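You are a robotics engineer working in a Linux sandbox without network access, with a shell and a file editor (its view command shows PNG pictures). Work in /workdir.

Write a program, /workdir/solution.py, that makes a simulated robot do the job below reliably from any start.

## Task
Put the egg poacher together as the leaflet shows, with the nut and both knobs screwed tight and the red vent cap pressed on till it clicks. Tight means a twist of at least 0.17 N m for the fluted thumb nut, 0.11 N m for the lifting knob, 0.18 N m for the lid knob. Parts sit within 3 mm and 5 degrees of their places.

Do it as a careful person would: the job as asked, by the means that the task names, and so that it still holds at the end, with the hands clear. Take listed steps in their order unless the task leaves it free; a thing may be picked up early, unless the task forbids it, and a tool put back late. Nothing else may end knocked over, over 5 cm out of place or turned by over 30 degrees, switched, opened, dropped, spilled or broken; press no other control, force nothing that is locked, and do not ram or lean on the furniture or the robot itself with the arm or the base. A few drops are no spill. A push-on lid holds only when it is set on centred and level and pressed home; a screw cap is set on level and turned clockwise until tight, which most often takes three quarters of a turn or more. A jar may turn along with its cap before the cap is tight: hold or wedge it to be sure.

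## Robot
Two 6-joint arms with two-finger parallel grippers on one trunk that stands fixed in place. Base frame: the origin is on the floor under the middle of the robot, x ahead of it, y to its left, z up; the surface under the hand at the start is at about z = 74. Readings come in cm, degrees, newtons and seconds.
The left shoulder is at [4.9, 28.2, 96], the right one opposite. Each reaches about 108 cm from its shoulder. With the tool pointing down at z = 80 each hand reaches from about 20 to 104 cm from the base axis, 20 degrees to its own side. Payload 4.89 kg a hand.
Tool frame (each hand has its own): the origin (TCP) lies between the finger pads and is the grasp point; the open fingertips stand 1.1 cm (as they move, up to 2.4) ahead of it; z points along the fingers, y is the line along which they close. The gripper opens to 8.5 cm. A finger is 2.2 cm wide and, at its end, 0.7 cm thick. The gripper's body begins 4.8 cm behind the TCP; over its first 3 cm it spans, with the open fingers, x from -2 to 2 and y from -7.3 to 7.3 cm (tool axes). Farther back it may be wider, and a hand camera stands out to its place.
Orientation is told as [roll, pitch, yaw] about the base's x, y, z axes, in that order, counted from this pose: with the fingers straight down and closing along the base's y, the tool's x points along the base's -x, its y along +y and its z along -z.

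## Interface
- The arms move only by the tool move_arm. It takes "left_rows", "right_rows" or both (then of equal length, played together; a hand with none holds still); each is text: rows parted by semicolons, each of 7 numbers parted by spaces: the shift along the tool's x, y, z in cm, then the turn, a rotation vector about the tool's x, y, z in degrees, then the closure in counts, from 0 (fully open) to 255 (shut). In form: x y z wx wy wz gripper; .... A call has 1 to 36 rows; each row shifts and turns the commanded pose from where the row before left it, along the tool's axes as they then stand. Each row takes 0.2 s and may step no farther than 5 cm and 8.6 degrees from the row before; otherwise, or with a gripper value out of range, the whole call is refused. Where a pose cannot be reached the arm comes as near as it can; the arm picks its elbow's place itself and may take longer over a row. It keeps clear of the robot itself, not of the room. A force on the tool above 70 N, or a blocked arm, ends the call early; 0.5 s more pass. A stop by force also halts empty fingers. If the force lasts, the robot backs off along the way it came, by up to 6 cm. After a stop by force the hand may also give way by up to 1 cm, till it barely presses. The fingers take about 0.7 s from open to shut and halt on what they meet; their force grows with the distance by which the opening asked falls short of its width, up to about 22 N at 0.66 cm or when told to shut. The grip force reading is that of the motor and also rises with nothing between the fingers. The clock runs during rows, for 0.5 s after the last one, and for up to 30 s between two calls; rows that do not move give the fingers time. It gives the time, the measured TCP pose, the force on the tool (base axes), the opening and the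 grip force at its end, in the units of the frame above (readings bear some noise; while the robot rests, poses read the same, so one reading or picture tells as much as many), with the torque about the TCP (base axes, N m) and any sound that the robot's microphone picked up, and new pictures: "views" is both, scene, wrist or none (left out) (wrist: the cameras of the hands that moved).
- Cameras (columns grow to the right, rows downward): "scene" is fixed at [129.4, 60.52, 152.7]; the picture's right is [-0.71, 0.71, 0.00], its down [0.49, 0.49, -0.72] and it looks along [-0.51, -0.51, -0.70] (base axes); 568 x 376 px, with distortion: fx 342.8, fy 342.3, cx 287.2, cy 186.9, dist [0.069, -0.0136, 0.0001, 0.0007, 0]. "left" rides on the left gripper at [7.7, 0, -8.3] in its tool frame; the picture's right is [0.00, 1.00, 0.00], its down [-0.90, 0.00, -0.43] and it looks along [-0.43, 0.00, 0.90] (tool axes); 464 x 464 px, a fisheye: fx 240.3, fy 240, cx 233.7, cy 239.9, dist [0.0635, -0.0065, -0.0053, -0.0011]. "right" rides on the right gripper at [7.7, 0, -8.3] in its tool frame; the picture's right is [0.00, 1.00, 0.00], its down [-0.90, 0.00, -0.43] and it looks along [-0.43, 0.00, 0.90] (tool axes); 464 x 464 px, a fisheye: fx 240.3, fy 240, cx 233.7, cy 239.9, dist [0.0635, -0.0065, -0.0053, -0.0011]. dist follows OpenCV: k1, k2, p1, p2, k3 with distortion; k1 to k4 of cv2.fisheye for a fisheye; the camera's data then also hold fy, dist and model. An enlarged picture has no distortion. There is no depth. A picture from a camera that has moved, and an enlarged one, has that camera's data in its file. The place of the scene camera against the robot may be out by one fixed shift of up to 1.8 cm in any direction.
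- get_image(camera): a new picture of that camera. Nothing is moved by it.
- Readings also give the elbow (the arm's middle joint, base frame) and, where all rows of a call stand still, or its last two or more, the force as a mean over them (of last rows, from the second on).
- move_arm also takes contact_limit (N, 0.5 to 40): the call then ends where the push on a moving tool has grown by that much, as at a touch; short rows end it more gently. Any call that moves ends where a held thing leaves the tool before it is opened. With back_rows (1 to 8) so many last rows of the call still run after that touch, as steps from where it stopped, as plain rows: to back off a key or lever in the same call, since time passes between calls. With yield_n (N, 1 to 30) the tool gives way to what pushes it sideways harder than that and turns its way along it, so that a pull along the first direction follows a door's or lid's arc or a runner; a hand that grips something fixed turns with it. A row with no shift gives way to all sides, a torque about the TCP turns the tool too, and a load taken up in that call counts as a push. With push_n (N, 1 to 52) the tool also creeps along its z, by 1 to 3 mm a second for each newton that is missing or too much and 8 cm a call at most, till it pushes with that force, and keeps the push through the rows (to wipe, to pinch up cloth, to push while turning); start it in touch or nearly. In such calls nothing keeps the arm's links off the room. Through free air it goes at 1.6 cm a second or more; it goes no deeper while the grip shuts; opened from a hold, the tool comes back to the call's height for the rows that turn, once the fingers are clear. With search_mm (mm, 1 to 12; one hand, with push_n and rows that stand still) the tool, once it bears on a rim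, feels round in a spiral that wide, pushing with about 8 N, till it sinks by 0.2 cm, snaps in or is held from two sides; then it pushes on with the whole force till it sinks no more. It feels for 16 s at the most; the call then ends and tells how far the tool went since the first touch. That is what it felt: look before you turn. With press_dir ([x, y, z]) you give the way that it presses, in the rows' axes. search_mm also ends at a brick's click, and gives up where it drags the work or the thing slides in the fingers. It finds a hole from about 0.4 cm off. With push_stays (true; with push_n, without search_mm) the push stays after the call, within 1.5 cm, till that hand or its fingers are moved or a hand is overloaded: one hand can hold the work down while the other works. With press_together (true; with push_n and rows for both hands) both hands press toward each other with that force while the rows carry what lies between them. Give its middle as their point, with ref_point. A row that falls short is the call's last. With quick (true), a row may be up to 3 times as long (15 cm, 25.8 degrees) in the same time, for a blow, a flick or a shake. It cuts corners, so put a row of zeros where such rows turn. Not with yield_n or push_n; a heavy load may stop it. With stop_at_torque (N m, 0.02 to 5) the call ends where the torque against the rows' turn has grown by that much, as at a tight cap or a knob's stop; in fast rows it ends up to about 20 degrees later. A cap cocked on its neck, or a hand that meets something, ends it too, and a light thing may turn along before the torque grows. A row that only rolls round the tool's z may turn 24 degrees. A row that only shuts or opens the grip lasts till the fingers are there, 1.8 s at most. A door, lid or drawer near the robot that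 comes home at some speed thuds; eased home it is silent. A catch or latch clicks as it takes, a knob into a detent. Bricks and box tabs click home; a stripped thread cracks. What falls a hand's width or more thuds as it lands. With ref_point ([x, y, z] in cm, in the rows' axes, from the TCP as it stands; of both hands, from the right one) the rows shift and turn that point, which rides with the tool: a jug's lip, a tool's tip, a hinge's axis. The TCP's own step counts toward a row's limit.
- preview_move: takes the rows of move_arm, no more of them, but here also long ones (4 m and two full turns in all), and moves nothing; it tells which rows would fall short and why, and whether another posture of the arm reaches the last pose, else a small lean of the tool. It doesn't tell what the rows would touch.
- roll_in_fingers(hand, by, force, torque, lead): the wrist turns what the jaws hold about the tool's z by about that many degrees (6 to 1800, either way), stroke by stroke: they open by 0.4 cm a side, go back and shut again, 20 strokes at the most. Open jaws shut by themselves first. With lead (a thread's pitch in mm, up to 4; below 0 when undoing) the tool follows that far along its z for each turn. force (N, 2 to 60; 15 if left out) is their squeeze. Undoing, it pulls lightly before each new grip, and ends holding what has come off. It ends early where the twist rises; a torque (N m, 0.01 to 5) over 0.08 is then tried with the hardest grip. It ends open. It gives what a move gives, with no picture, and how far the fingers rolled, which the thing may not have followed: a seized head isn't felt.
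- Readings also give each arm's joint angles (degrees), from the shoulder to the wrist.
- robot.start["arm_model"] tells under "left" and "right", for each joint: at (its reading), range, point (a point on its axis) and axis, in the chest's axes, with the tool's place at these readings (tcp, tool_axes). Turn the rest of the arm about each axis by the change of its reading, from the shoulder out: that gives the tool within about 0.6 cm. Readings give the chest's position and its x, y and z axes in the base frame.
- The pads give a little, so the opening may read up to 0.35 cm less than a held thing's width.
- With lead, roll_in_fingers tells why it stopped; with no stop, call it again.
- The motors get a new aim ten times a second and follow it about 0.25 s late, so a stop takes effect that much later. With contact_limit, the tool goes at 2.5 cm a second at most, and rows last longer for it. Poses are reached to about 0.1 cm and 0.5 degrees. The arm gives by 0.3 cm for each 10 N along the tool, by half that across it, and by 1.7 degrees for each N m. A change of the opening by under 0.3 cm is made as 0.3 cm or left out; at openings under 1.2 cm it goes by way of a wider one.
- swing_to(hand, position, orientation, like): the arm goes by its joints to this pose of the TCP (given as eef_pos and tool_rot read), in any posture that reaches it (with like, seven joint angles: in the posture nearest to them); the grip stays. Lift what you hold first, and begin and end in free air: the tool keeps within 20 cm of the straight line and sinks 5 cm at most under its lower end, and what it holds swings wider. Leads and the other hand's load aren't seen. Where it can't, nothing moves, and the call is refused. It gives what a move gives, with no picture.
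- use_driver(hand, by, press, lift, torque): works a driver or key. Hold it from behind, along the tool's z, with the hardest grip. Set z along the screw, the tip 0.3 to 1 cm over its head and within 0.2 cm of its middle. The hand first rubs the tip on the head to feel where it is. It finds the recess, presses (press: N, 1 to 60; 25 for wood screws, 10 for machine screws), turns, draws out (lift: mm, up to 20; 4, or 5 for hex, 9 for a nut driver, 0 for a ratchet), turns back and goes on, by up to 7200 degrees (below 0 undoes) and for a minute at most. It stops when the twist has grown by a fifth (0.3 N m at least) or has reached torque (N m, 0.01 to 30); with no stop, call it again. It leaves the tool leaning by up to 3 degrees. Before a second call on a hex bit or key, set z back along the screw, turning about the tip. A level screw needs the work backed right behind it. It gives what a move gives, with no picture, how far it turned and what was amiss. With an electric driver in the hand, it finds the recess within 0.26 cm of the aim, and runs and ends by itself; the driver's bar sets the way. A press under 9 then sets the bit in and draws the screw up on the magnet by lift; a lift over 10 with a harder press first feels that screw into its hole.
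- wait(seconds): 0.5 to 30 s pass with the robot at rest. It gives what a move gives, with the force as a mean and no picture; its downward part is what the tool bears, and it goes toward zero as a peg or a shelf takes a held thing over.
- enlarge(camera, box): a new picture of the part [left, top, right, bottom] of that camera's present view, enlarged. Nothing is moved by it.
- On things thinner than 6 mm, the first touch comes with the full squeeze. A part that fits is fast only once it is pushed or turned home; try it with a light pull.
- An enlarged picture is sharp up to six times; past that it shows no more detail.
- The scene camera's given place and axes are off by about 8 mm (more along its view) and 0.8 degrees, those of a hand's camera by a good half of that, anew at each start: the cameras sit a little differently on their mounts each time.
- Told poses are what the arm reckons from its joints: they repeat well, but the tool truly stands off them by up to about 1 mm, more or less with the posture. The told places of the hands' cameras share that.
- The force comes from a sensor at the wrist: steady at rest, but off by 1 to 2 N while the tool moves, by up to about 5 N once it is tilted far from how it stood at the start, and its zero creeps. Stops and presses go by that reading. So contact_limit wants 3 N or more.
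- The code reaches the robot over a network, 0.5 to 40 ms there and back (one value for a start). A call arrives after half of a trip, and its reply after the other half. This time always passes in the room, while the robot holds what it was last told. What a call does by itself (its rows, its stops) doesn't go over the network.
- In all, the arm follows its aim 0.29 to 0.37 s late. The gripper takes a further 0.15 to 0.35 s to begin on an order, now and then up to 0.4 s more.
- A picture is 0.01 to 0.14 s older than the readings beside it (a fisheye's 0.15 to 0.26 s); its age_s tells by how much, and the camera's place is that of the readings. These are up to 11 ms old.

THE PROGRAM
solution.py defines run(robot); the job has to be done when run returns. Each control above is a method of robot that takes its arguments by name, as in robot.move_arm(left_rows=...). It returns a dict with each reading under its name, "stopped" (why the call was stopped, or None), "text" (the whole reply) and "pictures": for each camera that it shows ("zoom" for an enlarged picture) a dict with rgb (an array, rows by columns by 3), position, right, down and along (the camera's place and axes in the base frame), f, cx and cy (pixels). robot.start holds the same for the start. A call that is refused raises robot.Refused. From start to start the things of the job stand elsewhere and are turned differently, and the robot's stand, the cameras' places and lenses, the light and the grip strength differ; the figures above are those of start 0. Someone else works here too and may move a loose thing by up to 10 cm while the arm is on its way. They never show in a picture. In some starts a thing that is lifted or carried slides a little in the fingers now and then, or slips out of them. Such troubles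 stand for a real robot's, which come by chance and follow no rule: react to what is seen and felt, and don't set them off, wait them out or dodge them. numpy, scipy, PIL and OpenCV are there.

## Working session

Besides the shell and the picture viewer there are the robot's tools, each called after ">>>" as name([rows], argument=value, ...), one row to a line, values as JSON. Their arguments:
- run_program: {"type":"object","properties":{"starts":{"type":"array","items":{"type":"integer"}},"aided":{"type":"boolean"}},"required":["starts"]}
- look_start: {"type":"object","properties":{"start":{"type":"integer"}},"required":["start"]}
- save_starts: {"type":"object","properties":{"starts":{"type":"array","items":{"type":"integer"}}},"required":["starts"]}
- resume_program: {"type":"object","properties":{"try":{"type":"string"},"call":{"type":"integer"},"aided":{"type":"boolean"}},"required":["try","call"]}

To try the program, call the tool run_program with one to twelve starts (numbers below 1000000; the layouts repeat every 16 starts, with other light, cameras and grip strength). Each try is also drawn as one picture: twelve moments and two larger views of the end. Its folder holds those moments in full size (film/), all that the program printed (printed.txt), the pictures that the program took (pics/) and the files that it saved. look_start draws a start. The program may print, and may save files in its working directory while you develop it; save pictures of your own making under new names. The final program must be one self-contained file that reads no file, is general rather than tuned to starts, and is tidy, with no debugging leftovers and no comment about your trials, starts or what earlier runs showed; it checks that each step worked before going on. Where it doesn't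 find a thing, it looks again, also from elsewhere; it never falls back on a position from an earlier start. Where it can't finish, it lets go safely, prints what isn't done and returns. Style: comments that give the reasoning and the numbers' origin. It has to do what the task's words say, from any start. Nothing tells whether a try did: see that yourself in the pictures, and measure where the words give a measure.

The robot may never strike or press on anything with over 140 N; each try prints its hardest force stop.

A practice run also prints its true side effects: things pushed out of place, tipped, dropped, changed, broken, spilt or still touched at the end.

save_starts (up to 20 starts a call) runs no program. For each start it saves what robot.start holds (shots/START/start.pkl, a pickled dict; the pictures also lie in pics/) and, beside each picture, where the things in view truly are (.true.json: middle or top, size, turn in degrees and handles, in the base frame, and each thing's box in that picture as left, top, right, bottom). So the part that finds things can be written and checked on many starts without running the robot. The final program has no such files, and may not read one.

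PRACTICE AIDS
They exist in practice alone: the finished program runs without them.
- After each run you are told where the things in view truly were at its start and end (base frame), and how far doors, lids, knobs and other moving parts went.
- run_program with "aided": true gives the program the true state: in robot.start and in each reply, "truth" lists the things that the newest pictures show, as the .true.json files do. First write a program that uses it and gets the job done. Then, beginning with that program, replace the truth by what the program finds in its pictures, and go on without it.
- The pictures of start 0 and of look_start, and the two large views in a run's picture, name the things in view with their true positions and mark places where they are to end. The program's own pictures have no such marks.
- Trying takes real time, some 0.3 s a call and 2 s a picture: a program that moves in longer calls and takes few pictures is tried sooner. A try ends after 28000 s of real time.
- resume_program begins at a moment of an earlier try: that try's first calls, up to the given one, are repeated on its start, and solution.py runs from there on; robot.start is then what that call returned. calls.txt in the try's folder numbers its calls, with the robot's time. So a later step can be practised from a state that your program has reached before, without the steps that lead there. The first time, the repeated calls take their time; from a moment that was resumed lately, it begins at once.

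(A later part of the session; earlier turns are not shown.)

```bash
cd /workdir; cat src/80_job*
```

```text
# ----------------------------------------------------------------------------
# The job
# ----------------------------------------------------------------------------

# The stud's radius, height over the seat and pitch (cm) are measured; tight (N m) is the task's. The
# trivet and the lid would turn along, so they are pressed down (N) while the thread runs and as it tightens.
Thread = namedtuple("Thread", "radius height pitch tight running_push tightening_push")
# seats are poses in the frame of the part named by on. The part is brought in
# rise cm above its seat and can first touch entry cm above it. It is in if it
# comes to rest between the heights rests: one that is well past its entry slides
# home by itself, and one that goes deeper has caught and swung in the fingers.
Step = namedtuple("Step", "kind on seats rise entry rests thread", defaults=[(-0.35, 0.55), None])


def any_turn(x, z):
    return [level(x, 0, z, a) for a in ALL_ROUND]


CUP_STEP = Step(CUP, PLATE, [level(0, 0, -2.3, a) @ shift(HOLE_RING) for a in HOLES], 8.0, 3.2)
STEPS = [
    Step(HANDLE, PAN, [HANDLE_SEAT], 4.5, 2.4),
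    Step(NUT, PAN, any_turn(13.6, 6.2), 3.5, 0.8, (0.4, 1.0), Thread(0.3, 0.8, 0.11, 0.17, 2, 2)),
    Step(TRIVET, PAN, [level(0, 0, 0.4, a) for a in (0, 120, 240)], 8.5, 6.7),
    Step(PLATE, TRIVET, [level(0, 0, 3.25, a) for a in (0, 90, 180, 270)], 5.5, 3.4),
    Step(LIFTING_KNOB, PLATE, any_turn(0, 1.85), 4.0, 0.8, (0.4, 1.0), Thread(0.395, 0.7, 0.12, 0.11, 8, 18)),
    CUP_STEP, CUP_STEP, CUP_STEP, CUP_STEP,
    Step(LID, PAN, [level(0, 0, 6.3, VENT)], 4.0, 0.9, (-0.35, 0.25)),
    Step(GUARD, LID, any_turn(0, 4.82), 5.0, 2.1),
    Step(LID_KNOB, LID, any_turn(0, 6.02), 4.0, 0.9, (0.3, 1.0), Thread(0.39, 0.88, 0.12, 0.18, 11, 24)),
    Step(CAP, LID, any_turn(6.0, 3.02), 4.0, 1.1, (-0.2, 0.45)),
]
STEP_OF = {step.kind: step for step in STEPS}
SEATED = 0.25            # cm; the task allows 0.3
MOST_SLIDE = 0.45        # cm; a part that has slid farther is set down and taken anew
MOST_SHIFT, MOST_TURN = 0.15, 2.5        # half of what the task allows
SIDE_STEP = 0.12         # cm; about what a chamfer makes up for
SIDE_STEPS = [(0, 0), (0, 0), (1, 0), (-1, 0), (0, 1), (0, -1), (0, 0), (1, 1), (-1, -1), (1, -1), (-1, 1)]
LEAST_TURNS = 2          # half of what the shortest thread takes
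ROLL_A_ROW = 20          # degrees; 24 are allowed
HARD_GRIP = 3.0          # the cost from which a grip is so strained that the part is better swept nearer
ATTEMPTS = 14           # at one step, counting its checks
TABLE = 74.0             # the stated height; the survey measures it


class Fitter(Handler):
    def place_of(self, kind):
        """Where a part sits in the finished poacher."""
        step = STEP_OF.get(kind)
        return self.place_of(step.on) @ step.seats[0] if step else self.the(PAN).pose

    def goal_of(self, step):
        poses = self.place_of(step.on) @ np.array(step.seats)
        taken = [rider.pose for rider in self.the(step.on).riders if rider.kind is step.kind]
        free = np.array([pose for pose in poses if all(flat_gap(pose, other) > 2 for other in taken)])
        return Goal(free, raised(free, step.rise), [g for g in step.kind.grips if g.fits], step.thread is not None)

    def shut_in(self, kind):
        """The loose parts that this one, in its place, would touch or make hard to grip."""
        later = self.supposing([p for p in self.parts if p.kind is not kind] + [Part(kind, self.place_of(kind))])
        for part in self.parts:
            if part.loose and part.kind is not kind:
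                apart = later.the(kind).distance(apply(part.pose, part.kind.shape.corners)).min()
                if apart < 1.5 or (apart < 15 and later.ease(part) > max(2.5, self.ease(part) + 0.3)):
                    yield part

    def aside(self, part):
        return self.detour(part, part.pose, self.goal_of(STEP_OF[part.kind]))

    def next_move(self, parts, goal):
        """The next move that brings one of parts toward the goal: the part to move,
        the move, and whether it ends at the goal."""
        moves = [(part, move, True) for part in parts if (move := self.direct(part, part.pose, goal))]
        moves = moves or [(part, move, False) for part in parts if (move := self.detour(part, part.pose, goal))]
        if moves:
            return min(moves, key=lambda option: option[1].cost)
        for other in sorted(self.parts, key=lambda other: flat_gap(other.pose, parts[0].pose)):
            if other.loose and other is not parts[0] and flat_gap(other.pose, parts[0].pose) < 30:
                without = self.supposing([part for part in self.parts if part is not other])
                if without.ease(parts[0]) < np.inf and (move := self.aside(other)):
                    return other, move, False
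        return parts[0], self.stand(parts[0], self.takes(parts[0])), False

    def fetch(self, kind, goal):
        """Takes a part with a grip that suits the goal; gives the hand and the pose to go to."""
        for _ in range(8):
            self.put_right()
            part, move, final = self.next_move([part for part in self.parts if part.kind is kind and part.loose], goal)
            self.take(part, move)
            if final:
                return move.hand, move.goal
            self.put_down(move.hand, move.goal)
        raise Trouble(f"the {kind.name} could not be brought within reach")

    def make_room(self, kind):
        """Moves away the loose parts that this one would shut in."""
        for part in list(self.shut_in(kind)):
            if move := self.aside(part):
                self.take(part, move)
                self.put_down(move.hand, move.goal)

    def sweep_in(self):
        """While the handle is still loose, pushes into reach with it what lies too far off."""
        for part in self.parts:
            while (part.loose and part.kind not in (HANDLE, TRIVET) and part.swept < 3
                   and self.ease_alone(part, part.pose) > HARD_GRIP and (goal := self.sweeps(part))):
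                part.swept += 1
                hand, start = self.fetch(HANDLE, goal)
                stroke = goal.entries[self.goal_costs(hand, hand.part, hand.grip, goal).argmin()] @ inv(start)
                self.touch_down(hand, start)
                # It glides just over the table, so as to catch even a flat part.
                hand.line(raised(hand.pose, 0.12 - GIVE[2] * hand.push), still=1)
                hand.line(stroke @ hand.aim, 0.4, contact_limit=2 * TOUCH)
                part.pose, part.lost = stroke @ part.pose, True
                hand.line(shift(*-0.15 * stroke[:3, 3]) @ raised(hand.aim, 0.3), 0.5)
                hand.line(hand.aim @ shift(z=-BACK_OFF))
                self.park(hand, False)
                self.put_right()

    def look_pose(self, hand, kind, hover):
        """From where the hand sees the seat. The handle hides the pins below it and
        the lid the whole pan, so these two are held to one side."""
        if kind is HANDLE:
            poses = np.array([hover @ shift(y=y) for y in (5, -5)])
        elif kind is LID:
            axis = level(*self.the(PAN).pose[:3, 3])
            aside = shift(*(-10 * hover[:3, 0] * [1, 1, 0] + 8 * UP)) @ hover
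            poses = np.array([axis @ turn(z=a) @ inv(axis) @ aside for a in sorted(range(-180, 180, 30), key=abs)])
        else:
            return hover
        costs = self.pose_costs(hand, poses, hand.opening, [hand.part], self.load_of(hand))
        return poses[np.argmin(costs + 0.15 * np.arange(len(poses)))]

    def find_stud(self, hand, thread, seat):
        """A thread must be met within 0.15 cm, so the seat is corrected by a close-up of its stud alone."""
        shape = Shape([stud(thread.radius, 0, thread.height)], floor=-1)
        views = [hand.close_up(apply(seat, shape.corners))]
        for span in (0.45, 1.0):     # the wider the search, the more other edges may pass for the stud
            found, share = fit(shape, views, search(shape, views, [seat], span, 0.03), np.eye(6, 2) * 0.1, (3, 2.5))
            if share > 0.5:
                return found
        return seat

    def insert(self, hand, step, seat):
        """Lines the held part up with its seat by sight, and lowers it in; what catches is tried again."""
        part, kind, base = hand.part, step.kind, self.the(step.on)
        for _ in range(6):
            self.travel(hand, self.look_pose(hand, kind, raised(base.pose @ seat @ hand.hold, step.rise)))
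            if self.see_hold(hand) > MOST_SLIDE:
                raise Trouble(f"the {kind.name} has slid in the fingers")
            before = base.pose
            focus = (base.pose @ seat)[:3, 3] + min(step.entry, 2.4) * UP
            self.measure(hand, base, 1.0, 0, None if step.thread or step.on is PAN else focus)
            if kind is LID:      # the bit of rim in view only shows that the pan is still there
                base.move(before)
            goal = self.find_stud(hand, step.thread, base.pose @ seat) if step.thread else base.pose @ seat
            goal = shift(*part.allowance) @ goal
            if kind in (HANDLE, LID):
                self.travel(hand, raised(goal @ hand.hold, step.rise))
            left = self.lower(hand, goal, step.entry + 0.4)
            if step.rests[0] < left < step.rests[1]:
                part.join(base, seat if kind is CUP else step.seats[0])
                if not step.thread or self.start_thread(hand, step.thread):
                    return
                part.part_from_base()
                hand.tare = None
            self.allow_for_catch(hand)
            hand.line(raised(hand.pose, step.rise - left), 0.5)
        self.doubt_pan()
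        raise Trouble(f"the {kind.name} does not go in")

    def allow_for_catch(self, hand):
        """A wall or a chamfer pushes the hand the way that the part should go. Without
        such a push, the next tries go once more by sight and then a little to each side."""
        part, pushed = hand.part, np.zeros(2) if hand.tare is None else (hand.force - hand.tare)[:2]
        part.catches += 1
        if np.linalg.norm(pushed) > 1.3 and np.linalg.norm(part.allowance) < 2.5 * SIDE_STEP:
            part.allowance = part.allowance + SIDE_STEP * pushed / np.linalg.norm(pushed)
        else:
            part.allowance = SIDE_STEP * np.array(SIDE_STEPS[part.catches % len(SIDE_STEPS)])

    def free_roll(self, hand, way):
        """How far the wrist can roll from here, clockwise (way 1) or back (-1)."""
        angles = np.arange(5, 340, 5)
        poses = np.array([hand.aim @ turn(z=way * a) for a in angles])
        q, ok = hand.arm.solve(poses)
        # Where the arm has little room already, it is enough not to lose any.
        room = self.arm_room(hand, q, hand.grip.opening, [hand.part])
        ok &= room > min(LEAST_ROOM, room[0] - 0.1)
        return 5 * int(np.argmin(np.r_[ok, False]))

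    def regrip(self, hand, tool):
        """Opens, rolls back as far as the wrist can by whole flats, and shuts again about tool."""
        period = hand.part.kind.period or 5
        unloaded = raised(hand.aim, GIVE[2] * hand.push)
        hand.play([unloaded])
        hand.move_fingers(hand.grip.opening)
        hand.tare = None
        angle = self.free_roll(hand, -1) // period * period
        rows = math.ceil(angle / ROLL_A_ROW)
        hand.play([hand.aim @ turn(z=-angle * k / rows) for k in range(1, rows + 1)], still=1)
        hand.settle(tool_pose(tool, yaw_of(hand.pose)))
        hand.tare, zero = hand.force, hand.torque[2]
        hand.move_fingers(0)
        self.check_hold(hand)
        return zero

    def start_thread(self, hand, thread):
        """Makes the first stroke about the part's own axis, however it lies in the fingers, and gives
        whether the thread has taken. If not, the part would fall off as soon as the fingers open."""
        # The fingers centre it between them; any offset seen that way is the camera's error.
        hand.hold = hand.hold @ shift(y=inv(hand.hold)[1, 3])
        axis = level(*hand.held_pose[:3, 3])
        first = raised(hand.aim, GIVE[2] * (hand.push - min(thread.running_push, 5)))
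        angles = np.arange(8, self.free_roll(hand, 1), 8)
        hand.play([first] + [axis @ level(0, 0, -thread.pitch * a / 360, -a) @ inv(axis) @ first for a in angles],
                  stop_at_torque=0.12)
        hand.part.turns, down = 0, hand.aim
        # A light pull then meets at least the 3.5 N that trivet and plate weigh; a free hand reads up to 1.1 N.
        hand.play([raised(down, GIVE[2] * (hand.push + 7))], still=4)
        self.check_hold(hand)
        taken = hand.push < -2.2
        if taken:
            hand.play([down], still=1)
        return taken

    def screw(self, hand, thread):
        """Runs the held nut or knob down its thread, stroke by stroke, and tightens it."""
        part, lift = hand.part, hand.grip.hold[2, 3]
        x, y, height = hand.held_pose[:3, 3] + lift * UP
        home = (part.base.pose @ part.seat)[2, 3] + lift
        hand.hold = hand.grip.hold
        # Every thread is home within seven turns.
        for _ in range(16):
            zero = self.regrip(hand, (x, y, max(height, home)))
            pressed = raised(hand.aim, -GIVE[2] * thread.running_push)
            angle = self.free_roll(hand, 1)
            angles = np.linspace(0, angle, math.ceil(angle / ROLL_A_ROW) + 1)
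            reply = hand.play([pressed] + [pressed @ level(0, 0, thread.pitch * a / 360, a) for a in angles],
                              stop_at_torque=min(0.65 * thread.tight, 0.09))
            height = hand.pose[2, 3]
            part.turns += angle / 360 * (not reply["stopped"])
            if reply["stopped"] or height < home + 0.05:
                if self.free_roll(hand, 1) < 45:
                    zero = self.regrip(hand, (x, y, max(height, home)))
                if self.tighten(hand, thread, zero, (x, y, max(height, home))):
                    # The hand's height alone may mislead, since the pads creep up on the part.
                    if part.turns < LEAST_TURNS and height > home + SEATED + 0.1:
                        self.unscrew(hand, thread)
                        raise Trouble(f"the {part.kind.name} was stuck above its seat")
                    part.fast = True
                    return
        raise Trouble(f"the {part.kind.name} does not get tight")

    def unscrew(self, hand, thread):
        """Turns the held nut or knob back till it comes off."""
        hand.play([raised(hand.aim, GIVE[2] * hand.push)])
        hand.tare = None
        for _ in range(2):
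            hand.call("roll_in_fingers", hand=hand.name, by=-1800, lead=-10 * thread.pitch, force=30)
            if hand.opening < hand.grip.width + 0.3:
                hand.part.part_from_base()
                hand.line(raised(hand.pose, 3), 0.5)
                return

    def tighten(self, hand, thread, zero, tool):
        """Turns on by small steps, reading the twist at rest, till it is well over
        the task's figure: the reading is uncertain by 0.03 N m."""
        aim = raised(hand.aim, GIVE[2] * (hand.push - thread.tightening_push))
        twists = []
        for angle in range(0, 42, 3):
            hand.play([aim @ turn(z=angle)], still=2)
            twists.append(hand.torque[2] - zero)
            if twists[-1] > thread.tight + 0.06:
                return True
        if hand.part.kind is NUT and max(twists) > 0.1:
            return self.wring(hand, thread, tool)
        return max(twists) > thread.tight + 0.035

    def wring(self, hand, thread, tool):
        """On the smooth nut a weak grip slips little above the task's figure. But the nut creeps on
        under the slipping fingers, by about 1 degree or 0.01 N m for each 300 degrees of theirs.
        The pads relax as soon as the wrist halts, so only the higher readings tell the twist."""
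        twists = []
        for _ in range(10):
            zero = self.regrip(hand, tool)
            aim = hand.aim
            for angle in range(15, self.free_roll(hand, 1) + 1, 15):
                hand.play([aim @ turn(z=angle)])
                twists.append(hand.torque[2] - zero)
                crept = 0.01 * 15 * len(twists) / 300
                if len(twists) >= 10 and np.percentile(twists, 80) + crept > thread.tight + 0.04:
                    return True
        return False

    def press_cap(self, cap):
        """Presses the cap home with the shut fingertips, harder by steps, till it snaps on."""
        tip = cap.pose[:3, 3] + (tip_ahead(0) + CAP.shape.corners[:, 2].max()) * UP
        tools = np.array([tool_pose(tip, yaw) for yaw in ALL_ROUND])
        options = [(cost + gap(hand.pose, tool)[1] / 200 + flat_gap(hand.pose, tool) / 50, hand, tool)
                   for hand in self.hands for cost, tool in zip(self.pose_costs(hand, tools, 0, [cap]), tools)]
        _, hand, tool = min(options, key=lambda option: option[0])
        self.travel(hand, raised(tool, 4), 0)
        hand.settle(raised(tool, 1.8))
        hand.tare, hand.heard = hand.force, ""
        hand.line(raised(tool, -0.2), 0.1, contact_limit=TOUCH)
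        # Push fits take up to 45 N, so a cap that bears more without a sound is on already.
        for _ in range(10):
            cap.fast = "snap" in hand.heard or "click" in hand.heard or hand.push > 48
            if cap.fast or hand.pose[2, 3] < tool[2, 3] - 0.6:
                break
            hand.line(raised(hand.aim, -GIVE[2] * min(10, 53 - hand.push)), 0.1, still=2)
        cap.fast &= abs(hand.pose[2, 3] - tool[2, 3]) < SEATED + 0.1
        hand.line(raised(hand.pose, 4), 0.4)
        hand.tare = None

    def install(self, step):
        """Brings a part to its place and leaves it there."""
        if step.kind is HANDLE:
            self.sweep_in()
        if step.kind in (HANDLE, LID):
            self.make_room(step.kind)
        hand, place = self.fetch(step.kind, self.goal_of(step))
        part, base, seat = hand.part, self.the(step.on), inv(self.place_of(step.on)) @ place
        base.recount_turn(self.place_of(step.on))
        try:
            self.insert(hand, step, seat)
        except Trouble:
            # A trivet dropped over the pan may land in its place, where a search could hardly tell it from the floor.
            if step.kind is TRIVET and part.lost and flat_gap(part.pose, place) < 12:
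                part.pose, part.lost = base.pose @ seat, False
                part.join(base, step.seats[0])
            raise
        if step.thread:
            self.screw(hand, step.thread)
        self.leave_seated(hand)

    def leave_seated(self, hand):
        part = hand.part
        self.let_go(hand, raised(hand.pose, BACK_OFF))
        part.pose = part.base.pose @ part.seat

    def best_grip(self, part, poses, spins=False):
        """The hand and grip that can take a seated part through these poses."""
        goal = Goal(poses, raised(poses, BACK_OFF), [g for g in part.kind.grips if g.fits and g.cost < 0.8], spins)
        options = [(self.goal_costs(hand, part, grip, goal).max() + grip.cost + flat_gap(hand.pose, part.pose) / 50,
                    hand, grip) for hand in self.hands for grip in goal.grips]
        cost, hand, grip = min(options, key=lambda option: option[0])
        if cost == np.inf:
            raise Trouble(f"the {part.kind.name} can't be gripped where it sits")
        return hand, grip

    def finish(self, part):
        """Makes sure that a part sits as it should, and puts right what doesn't."""
        thread = STEP_OF[part.kind].thread
        for _ in range(5):
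            correction = self.inspect(part)
            if thread and not part.fast:
                hand, grip = self.best_grip(part, part.pose[None], True)
                self.seize(part, hand, grip)
                hand.tare = hand.force
                self.screw(hand, thread)
                self.leave_seated(hand)
            elif part.kind is CAP and not part.fast:
                self.press_cap(part)
            elif correction:
                self.adjust(part, correction)
            else:
                part.checked = True
                return
        raise Trouble(f"the {part.kind.name} does not sit as it should")

    def tell_quarter(self, hand, plate):
        """The plate looks alike after a quarter turn, but the trivet that the knob has
        clamped to it doesn't. Its arms show through the holes till the cups are in."""
        views = self.views_of(hand, plate.base, 1.0)
        plate.recount_turn(max((plate.pose @ turn(z=angle) for angle in range(0, 360, 90)),
                               key=lambda pose: fit(TRIVET.shape, views, pose @ inv(plate.seat), 0.3 * UPRIGHT)[1]))

    def see_seated(self, hand, part):
        """Measures a fitted part and what it sits on; gives whether it is there."""
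        kind, base, pan = part.kind, part.base, self.the(PAN)
        if self.the(LID).loose:
            self.measure(hand, pan, 1.0)
        if base is not pan:
            self.measure(hand, base, 1.0, 180 * (kind in (LIFTING_KNOB, LID_KNOB)))
        if kind is LIFTING_KNOB and base.riders == [part]:
            self.tell_quarter(hand, base)
        views = self.views_of(hand, part, 1.0)
        pose, _ = locate(kind, views, part.pose, 0.8, 180 if STEP_OF[kind].thread or kind is TRIVET else 10,
                         DROOPING if kind is HANDLE else UPRIGHT)
        there = shows(part, views, pose) and flat_gap(pose, base.pose @ part.seat) < 0.6
        if there:
            part.pose = level(*pose[:2, 3], part.pose[2, 3], yaw_of(pose))
        return there or part.fast and kind is not CAP        # a tight thread has been felt, and needs no picture

    def inspect(self, part):
        """Looks at a fitted part from above, if need be from two sides. Gives the shift and turn that
        would set it straight, or None if it is. With a knob that is the part which it holds
        fast: tightening may have turned that along."""
        kind, base = part.kind, part.base
        judged = base if kind in (LIFTING_KNOB, LID_KNOB) else part
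        point = judged.middle if kind is HANDLE else np.r_[judged.pose[:2, 3], judged.middle[2]]
        hand = self.go_to_see(point, 20 + judged.kind.shape.radius)
        if not (self.see_seated(hand, part)
                or self.see_seated(self.go_to_see(point, 20 + judged.kind.shape.radius, yaw_of(hand.pose) + 90), part)):
            part.part_from_base()
            part.lost = True
            raise Trouble(f"the {kind.name} is not in its place")
        if kind is CUP and self.correction(base):      # the cup has turned the plate
            self.the(LIFTING_KNOB).checked = False
        if kind in (TRIVET, PLATE, CUP):
            return self.correction(part, base.pose @ part.seat, kind is TRIVET)
        return self.correction(base) if judged is base else None

    def correction(self, part, place=None, shifts=True):
        """The shift and turn that bring a part to its place, or None if they are small.
        A part that hangs in a hole or on a stud can only be turned. With its knob on, the plate
        turns the trivet along, and the two together fit the leaflet in one way only."""
        place = self.place_of(part.kind) if place is None else place
        off = (place - part.pose)[:2, 3] * shifts
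        angle = wrap(yaw_of(place) - yaw_of(part.pose), 360 if part.riders else part.kind.period)
        return (off, angle) if abs(angle) > MOST_TURN or np.linalg.norm(off) > MOST_SHIFT else None

    def adjust(self, part, correction):
        """Grips a seated part, lifts it a little with what hangs on it, and sets it straight."""
        off, angle = correction
        shares = np.linspace(0, 1, math.ceil(abs(angle) / 15) + 2)
        poses = np.array([shift(*off * k) @ part.pose @ turn(z=angle * k) for k in shares])
        hand, grip = self.best_grip(part, poses)
        tools = poses @ grip.hold
        self.travel(hand, tools[0] @ shift(z=-BACK_OFF), grip.opening)
        self.grasp(hand, part, grip, tools[0])
        lifted = raised(tools, 0.25)
        hand.line(lifted[0], 0.1)
        hand.play([pose for a, b in zip(lifted, lifted[1:]) for pose in straight(a, b, 0.1, 5)], still=1)
        hand.line(tools[-1], 0.1, still=1, contact_limit=TOUCH + 2)
        hand.move_fingers(grip.opening)
        hand.line(raised(hand.pose, BACK_OFF), 0.8)
        judged = part.base if STEP_OF[part.kind].thread else part
        judged.move(poses[-1] @ inv(part.pose) @ judged.pose)

    def to_do(self):
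        """The leaflet's steps whose parts have not been seen to sit as they should, each with its part if it is on."""
        joined, steps = [part for part in self.parts if part.base], []
        for step in STEPS:
            part = next((part for part in joined if part.kind is step.kind), None)
            joined = [other for other in joined if other is not part]
            steps += [(step, part)] * (part is None or not part.checked)
        return steps

    def assemble(self):
        """Works through the leaflet; after any trouble it takes up the first open step again."""
        attempts, fewest = 0, len(STEPS)
        while steps := self.to_do():
            if len(steps) < fewest:
                attempts, fewest = 0, len(steps)
            (step, part), attempts = steps[0], attempts + 1
            if attempts > ATTEMPTS:
                raise Trouble(f"the {step.kind.name} could not be fitted")
            try:
                self.put_right()
                if part and part.base:
                    self.finish(part)
                else:
                    self.install(step)
            except SETBACKS as trouble:
                print(f"Trying again, since {trouble}.")

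    def clear_hands(self):
        """Lets go of what is still held, and takes the hands away."""
        for hand in self.hands:
            try:
                self.empty(hand)
                self.rest(hand)
            except Trouble:
                hand.line(hand.aim @ shift(z=-2 * BACK_OFF), contact_limit=2 * TOUCH)


def run(robot):
    fitter = Fitter([Hand(robot, name) for name in ("left", "right")], TABLE)
    try:
        try:
            fitter.survey()
        except SETBACKS as trouble:
            print(f"Looking over the table again, since {trouble}.")
            fitter.survey()
        fitter.assemble()
        print("The egg poacher is put together.")
    except SETBACKS as trouble:
        print(f"Stopped, since {trouble}. Not done:", ", ".join(step.kind.name for step, _ in fitter.to_do()))
    fitter.clear_hands()
```

```bash
cd /workdir; cat src/60_work.py src/70_fit.py
```

```text
# ----------------------------------------------------------------------------
# Moving about, and finding out where things are
# ----------------------------------------------------------------------------

# TCP places (x, y to the hand's own side, height over the table) that together
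# show all that the arms reach; the later ones are for a second look.
LOOKOUTS = [(60, 12, 36), (84, 12, 32), (84, 42, 32), (58, 45, 34)]
MORE_LOOKOUTS = [(45, 30, 38), (72, 28, 33), (72, 0, 34), (72, 58, 33), (90, 28, 31), (42, 55, 36)]
LEAST_SCORE = 0.55       # a part in plain view scores over 0.7 by its colours
LEAST_SHARE = 0.42       # and shows edges along over half its outline; a wrong one seldom 0.4
FAINT = 0.2              # the score of the faintest patch that is worth a look, and of a mere guess

Finding = namedtuple("Finding", "merit part hand view")
Clue = namedtuple("Clue", "score middle span")
Hint = namedtuple("Hint", "merit pose view floor")


def shows(part, views, pose):
    """Whether the pictures show the part at this pose. More is asked of a coloured one that stands free,
    which has edges all round, and of the loose handle, half of whose outline fits any straight edge."""
    plain = part.kind in HUE_OF and not part.fallen or part.kind is HANDLE and part.loose
    return evidence(part.look.shape, views, pose)[1] > (0.58 if plain else LEAST_SHARE)


def all_round(kind, pose):
    """The corners of a pan whose bracket may lie anywhere around it."""
    return np.vstack([apply(pose @ turn(z=a), kind.shape.corners) for a in range(0, 360, 45)])


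def alike(kind, other):
    """Whether two different kinds are so near in size that one may be taken for the other."""
    return kind is not other and 2 / 3 < kind.shape.radius / other.shape.radius < 3 / 2


def best_choice(findings):
    """The findings that best fill the leaflet's list without standing on one another. A lid
    may pass for a better pan than the pan itself, so each is also tried as the first choice."""
    clashes = {(a.part, b.part) for a in findings for b in findings if a is b or a.part.covers(b.part.middle)}

    def taking(order):
        chosen = []
        for finding in order:
            part, others = finding.part, [other.part for other in chosen]
            if (sum(other.kind is part.kind for other in others) < COUNTS[part.kind]
                    and not any((part, other) in clashes or (other, part) in clashes for other in others)):
                chosen.append(finding)
        return chosen

    order, best = sorted(findings, key=lambda finding: -finding.merit), []
    for first in order:
        best = max(best, taking([first] + best + order), key=lambda chosen: sum(f.merit for f in chosen))
    return best


class Surveyor(Planner):
    def rest_pose(self, hand):
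        """Out to its own side and high, where it hides nothing and leaves the other hand the table."""
        return tool_pose((48, math.copysign(58, hand.arm.shoulder[1]), self.table + 38), 0)

    def load_of(self, hand):
        if not hand.part:
            return None
        balls = hand.part.kind.balls.copy()
        balls[:, :3] = apply(inv(hand.hold), balls[:, :3])
        return balls

    def check_hold(self, hand):
        """The fingers shut further if the part has left them."""
        part = hand.part
        if part and hand.opening < 0.6 * hand.grip.width:
            if part.base:
                part.part_from_base()
            part.pose = hand.held_pose
            part.pose = shift(*part.middle[:2], self.table) @ shift(*-part.kind.shape.middle[:2])
            part.lost, hand.part, hand.tare = True, None, None
            if flat_gap(part.pose, self.the(PAN).pose) < 20 and self.the(LID).loose:      # it may have struck the cups
                for other in self.parts:
                    other.checked &= other.kind is not CUP
            raise Trouble(f"the {part.kind.name} has slipped out of the fingers")

    def rest(self, hand):
        if gap(hand.pose, self.rest_pose(hand))[0] > 3:
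            self.drive(hand, self.rest_pose(hand), hand.opening)

    def travel(self, hand, goal, opening=None):
        """Brings a hand to goal by a free way; the other one makes room first."""
        for other in self.hands:
            if other is not hand:
                self.rest(other)
        self.drive(hand, goal, hand.opening if opening is None else opening)

    def drive(self, hand, goal, opening):
        way = self.way(hand, hand.pose, goal, max(opening, hand.opening), [hand.part], self.load_of(hand))
        if way is None:
            raise Trouble("there is no free way")
        if not hand.part:
            hand.set_closure(opening)
        hand.tare = None
        reply = hand.play(paced(way, 3.0 if hand.part else 4.0), still=2)
        self.check_hold(hand)
        if reply["stopped"]:
            raise Trouble(f"the {hand.name} arm was stopped: {reply['stopped']}")

    def viewpoint(self, hand, point, yaw, lean, distance):
        """The tool's pose that has point in the middle of the picture."""
        pose = tool_pose((0, 0, 0), yaw, lean)
        camera = pose @ hand.camera
        return shift(*(point - distance * camera[:3, 2] - camera[:3, 3])) @ pose

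    def heading_to(self, hand, point):
        return math.degrees(math.atan2(*(point - hand.arm.shoulder)[1::-1]))

    def go_to_see(self, point, distance, heading=None, lean=0, part=None):
        """Brings a camera about that far from point, as nearly as it can with this heading
        (else its arm's) and lean, and so that nothing hides the part. Gives its hand."""
        options = []
        for hand in self.hands:
            first = self.heading_to(hand, point) if heading is None else heading
            angles = list(itertools.product(range(-150, 181, 30), (0, -12, 12, 24)))
            poses = np.array([self.viewpoint(hand, point, first + a, b, distance) for a, b in angles])
            costs = self.pose_costs(hand, poses, FULL_OPENING, [part])
            costs += [abs(a) / 150 + abs(b - lean) / 30 for a, b in angles]
            if part:
                sights = point + np.linspace(0.1, 0.7, 30)[:, None] * ((poses @ hand.camera)[:, None, :3, 3] - point)
                costs += np.maximum(1 - self.room(sights, 0, [part]), 0)
            options += [(cost + flat_gap(hand.pose, pose) / 100, hand, pose)
                        for cost, pose in zip(costs, poses) if np.isfinite(cost)]
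        if not options:
            raise Trouble("no camera can be brought there")
        _, hand, pose = min(options, key=lambda option: option[0])
        self.travel(hand, pose, FULL_OPENING)
        return hand

    def lookouts(self, places):
        """Visits these lookouts with each hand, as far as it can."""
        for hand in self.hands:
            for x, y, height in places:
                pose = tool_pose((x, math.copysign(y, hand.arm.shoulder[1]), self.table + height), 0)
                if np.isfinite(self.pose_costs(hand, pose[None], FULL_OPENING)[0]):
                    self.travel(hand, pose, FULL_OPENING)
                    yield hand

    def on_table(self, view, pose):
        """The pose moved along the line of sight till it stands on the table."""
        way = pose[:3, 3] - view.pose[:3, 3]
        return level(*(pose[:3, 3] + way * (self.table - pose[2, 3]) / way[2]), yaw_of(pose))

    def scan(self, hand, view, kinds, known):
        """Takes a close look at whatever resembles one of kinds and is not a known part."""
        hues, findings = HueMap(view, self.table), []
        for kind in kinds:
            for score, _, pose in hues.sightings(kind, COUNTS[kind] + 1):
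                part = Part(kind, pose)
                sure = known + [finding.part for finding in findings if finding.merit > 0.6]
                if score < LEAST_SCORE or any(o.covers(part.middle) and not alike(o.kind, kind) for o in sure):
                    continue
                close = hand.close_up(all_round(kind, pose) if kind is PAN else apply(pose, kind.shape.corners), 1.5)
                pose, share = identify(kind, close, pose)
                if share > LEAST_SHARE:
                    findings.append(Finding(score * share, Part(kind, self.on_table(close, pose)), hand, close))
        return findings

    def survey(self):
        """Finds every part and the leaflet, and calibrates both hand cameras."""
        self.parts = [Part(UNSEEN, shift(z=self.table))]
        views, findings, chosen = [], [], []
        for places in (LOOKOUTS, MORE_LOOKOUTS):
            for hand in self.lookouts(places):
                views.append(hand.picture())
                findings += self.scan(hand, views[-1], COUNTS, [f.part for f in findings if f.merit > 0.6])
            chosen = best_choice(findings)
            missing = [kind.name for kind, count in COUNTS.items() if sum(c.part.kind is kind for c in chosen) < count]
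            if not missing:
                break
        else:
            raise Trouble(f"the {' and the '.join(missing)} could not be found")
        self.parts = [Part(LEAFLET, find_leaflet(views, self.table))] + [finding.part for finding in chosen]

        self.table = float(np.mean([self.calibrate(hand) for hand in self.hands[::-1]]))
        for view in views:
            hand = min(self.hands, key=lambda h: np.linalg.norm(view.told[:3, 3] - h.arm.shoulder))
            view.pose = view.told @ hand.mount
        self.the(LEAFLET).pose = find_leaflet(views, self.table)
        for _, part, hand, view in chosen:
            seen = inv(view.pose) @ part.pose
            view.pose = view.told @ hand.mount
            part.pose = self.on_table(view, view.pose @ seen)
        corners = np.vstack([apply(part.pose, part.kind.shape.corners)[:, :2]
                             for part in self.parts if part.kind is not LEAFLET])
        self.bare = corners[ConvexHull(corners).vertices]
        self.look_at_each()

    def look_at_each(self):
        """From a lookout a small part may be placed 2 cm wrongly, which is too much to tell
        whether it is within reach or in the way. So each one is measured from near by."""
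        self.find_pan()
        for part in sorted(self.parts, key=lambda part: part.middle[1]):
            if part.loose:
                with suppress(Trouble):      # it is then looked for
                    self.measure(self.go_to_see(part.middle, 20 + part.kind.shape.radius, part=part), part, 2.0, 180)

    def calibrate(self, hand):
        """Measures how the camera sits on its mount, by looking at one part
        from five sides. Gives the height of the part's foot: the table's."""
        orbit = [(-110, 0, 1.15), (-55, 20, 0.9), (0, -20, 1.1), (55, 15, 0.9), (110, 0, 1.15)]
        tours = []
        for part in self.parts:
            if part.kind in (PLATE, CUP, LID):
                heading, distance = self.heading_to(hand, part.middle), 20 + part.kind.shape.radius
                poses = np.array([self.viewpoint(hand, part.middle, heading + a, lean, distance * k)
                                  for a, lean, k in orbit])
                costs = self.pose_costs(hand, poses, FULL_OPENING)
                tours.append((np.minimum(costs, 3).sum() + 2 * (part.kind is LID), part, poses[np.isfinite(costs)]))
        for _, part, poses in sorted(tours, key=lambda tour: tour[0]):
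            views = []
            for pose in poses:
                self.travel(hand, pose, FULL_OPENING)
                views.append(hand.close_up(apply(part.pose, part.kind.shape.corners), 2.0))
            if len(views) >= 3:
                mount, pose, share = fit_mount(part.kind.shape, views, part.pose)
                if share > 0.7:
                    hand.mount = mount
                    return pose[2, 3]
        raise Trouble(f"the {hand.name} camera could not be calibrated")

    def screens(self, part, eye):
        """The solids of other parts that stand in front of this one, and the share of it that they leave in sight."""
        corners = apply(part.pose, part.look.shape.corners)
        probes, found = corners[::len(corners) // 150 + 1], []
        seen = np.ones(len(probes), bool)
        for other in self.parts:
            if other is not part and not other.astray and other.kind is not part.look.includes:
                back = inv(other.pose)
                for solid in other.kind.shape.solids:
                    hidden = solid.hides(apply(back, probes), apply(back, eye), 0.3)
                    found += [(solid, other.pose)] * bool(hidden.any())
                    seen &= ~hidden
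        return found, seen.mean()

    def views_of(self, hand, part, margin, focus=None):
        """Close-ups of a part and of a spot on it; the parts in front of it become blinds."""
        if hand.part:
            hand.part.pose = hand.held_pose
        views = [hand.close_up(apply(part.pose, patch), margin) for patch in part.look.patches]
        views += [] if focus is None else [hand.close_up(focus[None])]
        screens, _ = self.screens(part, views[0].pose[:3, 3])
        for view in views:
            view.blinds += screens
        return views

    def measure(self, hand, part, span=1.2, sweep=0.0, focus=None):
        """Corrects the pose of a part that stands where it was, or near by."""
        views = self.views_of(hand, part, span, focus)
        pose, _ = locate(part.look, views, part.pose, span, 0 if part.fallen else sweep, on_the_level(part.pose))
        if not shows(part, views, pose):
            part.lost = True
            raise Trouble(f"the {part.kind.name} is not where it was")
        part.move(pose)

    def searching(self, point):
        """Brings a camera over point from several sides, then over the whole table."""
        for distance, heading in ((32, None), (38, 80), (38, -80)):
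            with suppress(Trouble):
                yield self.go_to_see(point, distance, heading)
        yield from self.lookouts(LOOKOUTS + MORE_LOOKOUTS)

    def room_for(self, part, poses):
        """How far a lost part would be from the known ones; below 0 it would sink into them."""
        known = self.supposing([other for other in self.parts if not other.astray])
        return known.room(place_balls(poses, part.kind.balls), part.kind.balls[:, 3])

    def could_rest(self, part, pose):
        """Whether it would neither float nor sink. Bodies are told as solid, so a
        part in a hollow seems to sink by up to half its radius."""
        room, height = self.room_for(part, pose[None])[0], part.kind.shape.lowest(pose) - self.table
        stands = height < 0.8 and (part.kind.girth or abs(wrap(tilt_of(pose), 90)) < 8)      # else it must lean
        return height > -0.5 and room > -0.5 * (1 + part.kind.shape.radius) and bool(stands or room < 0.8)

    def clues(self, view, part, last):
        """Where a lost part may lie: at patches of its hue that no other part explains, on the table or
        on what stands in front of it. A grey part makes no patch on others, so there it is guessed."""
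< truncated 34 characters >nd, self.the(PAN), []
        known = [other for other in self.parts if not other.astray
                 and (kind not in HUE_OF or other.kind in (kind, LEAFLET))]
        for score, _, pose in HueMap(view, self.table, known).sightings(kind, 4, True):
            way = view.pose[:3, 3] - pose[:3, 3]
            poses = np.array([shift(*(way * height / way[2])) @ pose for height in np.arange(0, 15, 0.25)])
            free = self.room_for(part, poses) > -0.4
            landings = [poses[0], *poses[1:][free[1:] & ~free[:-1]]]
            clues += [Clue(min(score, 0.6), apply(landing, kind.shape.middle), 2.5)
                      for landing in landings if score > FAINT]
        if kind not in HUE_OF and flat_gap(last, pan.pose) < 30:
            heights = (0.45, 4.0, 7.0) if self.the(LID).loose else (8.5,)       # its floor, the plate, its rim; the lid
            clues += [Clue(FAINT, pan.pose[:3, 3] + (z + kind.shape.middle[2]) * UP, 9.0) for z in heights]
        return clues + [Clue(FAINT, apply(last, kind.shape.middle), 8.0)] * (not kind.girth)

    def hint(self, hand, part, clue):
        """The pose near a clue that best matches one close-up."""
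        kind = part.kind
        part.pose = shift(*clue.middle - kind.shape.middle)
        views = self.views_of(hand, part, clue.span + 2.5)
        floor = part.pose[2, 3] if part.pose[2, 3] < self.table + 1 else None
        starts = guesses(kind, views, clue.middle, clue.span, floor)
        fits = [climb(kind, views, starts[0], 2.0 * (floor is None))] + settled(kind, views, starts, floor)
        # One picture tells little of the distance, so a pose that would float or sink only counts for less.
        if floor is not None and not kind.girth:
            fits = [(pose, share - 0.2 * (not self.could_rest(part, pose))) for pose, share in fits]
        pose, share = max(fits, key=lambda result: result[1])
        # A few edges fit anywhere, so a pose that is mostly hidden counts for less.
        in_view = views[0].unhidden(apply(pose, kind.shape.corners)).mean()
        return Hint(clue.score + share * min(1, 1.5 * in_view), pose, views[0], floor)

    def examine(self, part, hint):
        """Looks from three sides, slanting enough to show a bore, to tell how a
        part lies. Gives whether it is there."""
        kind, views, part.pose = part.kind, [hint.view], hint.pose
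        first = math.degrees(math.atan2(*(part.middle - hint.view.pose[:3, 3])[1::-1]))
        for heading in (first, first + 120, first - 120):
            hand = self.go_to_see(part.middle, 20 + kind.shape.radius, heading, 24 if kind.girth else 0, part)
            views += self.views_of(hand, part, 3.5)
        pose, _ = climb(kind, views, hint.pose, 3.0 * (hint.floor is None))
        views, middle = views[1:], apply(pose, kind.shape.middle)
        starts = guesses(kind, views, middle, 2, hint.floor)
        fits = [climb(kind, views, start) for start in starts]
        fits += settled(kind, views, [hint.pose] + starts, hint.floor)
        pose = max([pose] + [found for found, _ in fits],
                   key=lambda pose: (self.could_rest(part, pose), evidence(kind.whole, views, pose)))
        part.fallen = tilt_of(pose) > 5 or pose[2, 3] > self.table + 0.4 or flat_gap(pose, self.the(PAN).pose) < 9
        if part.fallen:
            part.pose, _ = locate(kind, views, pose, 0.3, 180, ANY_POSE)
        else:
            part.pose, _ = locate(kind, views, level(*pose[:2, 3], self.table, yaw_of(pose)), 0.3, 180)
        return self.could_rest(part, part.pose) and shows(part, views, part.pose)

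    def find_again(self, part):
        """Looks for a loose part that was moved or has fallen, first at the likeliest
        and nearest spots. No spot is tried more than twice."""
        last, tried = part.pose, []
        for hand in self.searching(part.middle):
            view = hand.picture()
            clues = [clue for clue in self.clues(view, part, last) if view.inside(view.pixels(clue.middle), 40)
                     and sum(math.dist(clue.middle, other) < 2 for other in tried) < 2]
            tried += [clue.middle for clue in clues]
            hints = [self.hint(hand, part, clue) for clue in clues]
            for hint in sorted(hints, key=lambda hint: flat_gap(hint.pose, last) / 100 - hint.merit)[:3]:
                with suppress(Trouble):      # a false hint may lie out of reach
                    if hint.merit > FAINT + LEAST_SHARE - 0.05 and self.examine(part, hint):
                        part.lost = False
                        return
            part.pose = last
        raise Trouble(f"the {part.kind.name} was not found again")

    def find_pan(self):
        """Looks for the pan by its edges, since what is in it changes its colours."""
        pan = self.the(PAN)
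        last, look = pan.pose, HANDLED_PAN if pan.riders else PAN      # even a loose handle shows the turn best
        for hand in self.searching(pan.middle):
            pose = search(look.shape, [hand.picture()], [last @ turn(z=a) for a in range(-90, 91, 4)], 12, 0.5, 80)
            pan.move(locate(look, [hand.close_up(all_round(look, pose), 1.5)], pose, 1.5, 180)[0])
            pose, share = locate(pan.look, self.views_of(hand, pan, 1.0), pan.pose, 1.0, 10)
            if share > LEAST_SHARE + 0.1:
                pan.move(pose)
                for part in self.parts:
                    part.lost &= part.loose
                return
            pan.move(last)
        raise Trouble("the pan was not found")

    def doubt_pan(self):
        """The pan may have been turned, which hardly shows from near by. Once the lid is on, that is seen instead."""
        self.the(PAN).lost |= self.the(LID).loose

    def look_around(self, point):
        """Makes sure of the parts that may have been moved, by up to 10 cm, into the way of a hand at point."""
        for part in self.parts:
            if (part.loose or part.kind is PAN) and not part.lost and part.distance(point[None])[0] < 16:
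                with suppress(Trouble):
                    self.measure(self.go_to_see(part.middle, 20 + part.kind.shape.radius, part=part), part, sweep=10)

# ----------------------------------------------------------------------------
# Handling: taking a part, seeing how it lies in the fingers, setting it down
# ----------------------------------------------------------------------------

BEYOND = 0.6             # cm past its goal that a part is lowered if it meets nothing: twice the error of its hold


def in_fingers(hold):
    """How a held part can stray: it slides along the pads and swings about the
    line through them; across them it can only seem to move."""
    x, y, z = hold[:3, :3].T
    swing = np.r_[np.cross(apply(hold, (0, 0, 1)), y) * math.radians(1), y]
    return np.array([np.r_[0.15 * x, 0, 0, 0], np.r_[0.15 * z, 0, 0, 0], 1.5 * swing,
                     np.r_[0.03 * y, 0, 0, 0], np.r_[0, 0, 0, 0.5 * z]]).T


class Handler(Surveyor):
    def seize(self, part, hand, grip):
        """Grips a part and sees how it lies in the fingers."""
        kind, planned = part.kind, part.pose
        back = planned @ grip.hold @ shift(z=-BACK_OFF)
        sweep = 180 if kind in (CUP, LID, NUT, LIFTING_KNOB) else 10
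        part.misses.append((hand, planned @ grip.hold))      # unless all goes well
        if self.screens(part, (back @ hand.camera)[:3, 3])[1] > 0.6 or not part.loose:
            self.travel(hand, back, grip.opening)
            self.measure(hand, part, sweep=sweep)
        else:                # from there it is hidden, so it is measured first from another side
            self.measure(self.go_to_see(part.middle, 18 + kind.shape.radius, part=part), part, sweep=sweep)
            self.travel(hand, back, grip.opening)
        far, angle = gap(planned, part.pose)
        if angle > 35 or (far > 0.5 or angle > 4) and self.table_costs(hand, part, part.pose, [grip])[0] == np.inf:
            raise Trouble(f"the {kind.name} needs another grip")
        self.grasp(hand, part, grip, part.pose @ grip.hold)
        part.misses = []
        # The fingers have centred the part, and turned it if it has flats.
        views = self.views_of(hand, part, 0.7)
        pose, share = locate(kind, views, part.pose, 0.5, 25 * (kind is PLATE), on_the_level(part.pose))
        if share > LEAST_SHARE:
            part.pose = pose
        hand.part, hand.grip, hand.hold = part, grip, inv(part.pose) @ hand.pose
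        pose, share = fit(kind.shape, views, part.pose, in_fingers(hand.hold))
        hand.taken = hand.hold, inv(part.pose) @ pose, share

    def take(self, part, move):
        hand = move.hand
        self.seize(part, hand, move.grip)
        if move.draw is not None:
            hand.line(move.draw @ raised(hand.aim, 0.2), 0.4, contact_limit=2 * TOUCH)
        hand.line(hand.aim @ shift(z=-BACK_OFF), 0.8)
        self.check_hold(hand)

    def grasp(self, hand, part, grip, tool):
        """Comes in along the fingers and shuts them; backs out if they meet anything or nothing."""
        hand.settle(tool @ shift(z=1 - BACK_OFF))
        if not hand.line(tool, 0.5, contact_limit=TOUCH + 2)["stopped"] and gap(hand.pose, tool)[0] < 0.5:
            if gap(hand.pose, tool)[0] > 0.15:
                hand.settle(tool)
            hand.move_fingers(0)
            # The pads give by up to 0.35 cm, and a cup gripped across its rim gives too.
            # Rolled fingers meet a part's sides at heights up to 1.5 cm apart, and stay wider.
            if 0.92 * grip.width - 0.35 < hand.opening < grip.width + 0.35 + 1.5 * abs(tool[2, 1]):
                return
            hand.move_fingers(grip.opening)
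        hand.line(tool @ shift(z=-BACK_OFF), 0.8)
        part.lost = part.loose
        if part.loose:
            self.look_around(tool[:3, 3])
        raise Trouble(f"the {part.kind.name} was not gripped")

    def see_hold(self, hand):
        """Sees how the held part lies now; gives by how much it has slid since it was taken (cm).
        The same fit was made then, so the fit's own error cancels."""
        self.check_hold(hand)
        shape, (hold, bias, first_share) = hand.part.kind.shape, hand.taken
        expected, views = hand.pose @ inv(hold), self.views_of(hand, hand.part, 1.0)
        pose, share = fit(shape, views, expected, in_fingers(hold))
        if share < 0.85 * first_share:
            grain = max(0.1, shape.radius / 45)
            steps = math.degrees(1.3 * grain / shape.radius) * np.arange(-9, 10)
            turned = [hand.pose @ turn(y=swing, z=spin) @ inv(hold)
                      for swing in steps[abs(steps) < 15] for spin in steps[abs(steps) < 5]]
            found = ranked(shape, views, turned, 1.0, grain, 80, hand.pose[:3, [0, 2]].T)[0]
            searched = fit(shape, views, found, in_fingers(hold))
            pose, share = searched if searched[1] > share + 0.05 else (pose, share)
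        if share < 0.55 * first_share:
            return np.inf
        hand.hold = bias @ inv(pose) @ hand.pose
        return np.linalg.norm(apply(hand.held_pose, shape.corners) - apply(expected, shape.corners), axis=1).max()

    def lower(self, hand, goal, height):
        """Lowers the held part from height above goal till it touches; gives the height that is left."""
        above, hand.tare = raised(goal @ hand.hold, height), None
        if not hand.line(above, 0.5, contact_limit=TOUCH + 2)["stopped"]:
            hand.settle(above)
            self.check_hold(hand)
            hand.tare = hand.force
            depth = height + BEYOND
            hand.line(raised(hand.aim, -depth), max(0.1, depth / (ROWS_A_CALL - 1)), contact_limit=TOUCH)
        self.check_hold(hand)
        return hand.held_pose[2, 3] - goal[2, 3]

    def let_go(self, hand, back):
        """Opens without pressing, and draws the hand away to the pose back."""
        hand.part.pose = hand.held_pose
        if hand.push > 3:
            hand.line(raised(hand.aim, -GIVE[2] * (1 - hand.push)))
        hand.move_fingers(hand.grip.opening)
        hand.part = hand.tare = None
        hand.line(back, 0.8, still=1)

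    def touch_down(self, hand, pose):
        """Brings the held part down on the table at pose, by touch. Gives whether it lies as planned."""
        kind, back = hand.part.kind, pose @ hand.hold @ shift(z=-BACK_OFF)
        self.travel(hand, back)
        seen = self.see_hold(hand) < np.inf
        left = self.lower(hand, pose, 1.5)
        # If its hold is not known, an early touch may also be its own hanging edge.
        if left > (1.0 if seen else 1.0 + 0.25 * kind.shape.radius):
            self.blocked.append(apply(pose, kind.shape.corners))
            hand.line(back, 0.5)
            raise Trouble("something lies on the spot")
        return seen and abs(left) < 0.4

    def put_down(self, hand, pose, doubted=False):
        """Sets the held part on the table; a doubted or tilted one is then looked at from all sides."""
        part = hand.part
        part.lost = not self.touch_down(hand, pose) or doubted or tilt_of(pose) > 1
        self.let_go(hand, hand.pose @ shift(z=-BACK_OFF))
        part.pose, part.fallen = level(*part.pose[:2, 3], self.table, yaw_of(part.pose)), False
        if not part.lost and self.screens(part, (hand.pose @ hand.camera)[:3, 3])[1] > 0.6:
            self.measure(hand, part, sweep=10)

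    def park(self, hand, doubted=True):
        """Sets what the hand holds on a free spot near by."""
        hand.part.pose = hand.held_pose
        move = self.stand(hand.part, [Move(0, hand, hand.grip._replace(hold=hand.hold), None)])
        self.put_down(hand, move.goal, doubted)

    def stand_up(self, part):
        part.lost = True         # if no grip is found, it is looked at anew
        move = self.stand(part, self.takes(part))
        part.lost = False
        if self.the(PAN).distance(part.middle[None])[0] < 5:     # it slides at less force than the fingers can feel
            self.doubt_pan()
        self.take(part, move)
        self.put_down(move.hand, move.goal, True)

    def empty(self, hand):
        self.check_hold(hand)
        if hand.part and hand.part.base:      # it may be on its thread
            self.let_go(hand, raised(hand.pose, BACK_OFF))
        elif hand.part:
            self.park(hand)

    def put_right(self):
        """Empties the hands, looks for what was missed, and stands up what has fallen."""
        for hand in self.hands:
            self.empty(hand)
        for _ in range(6):
            if any(part.lost and not part.loose for part in self.parts):
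                self.find_pan()
            for part in self.parts:
                if part.lost:
                    self.find_again(part)
            fallen = [part for part in self.parts if part.fallen]
            if not fallen:
                return
            self.stand_up(fallen[0])
        raise Trouble(f"the {fallen[0].kind.name} can't be stood up")
```

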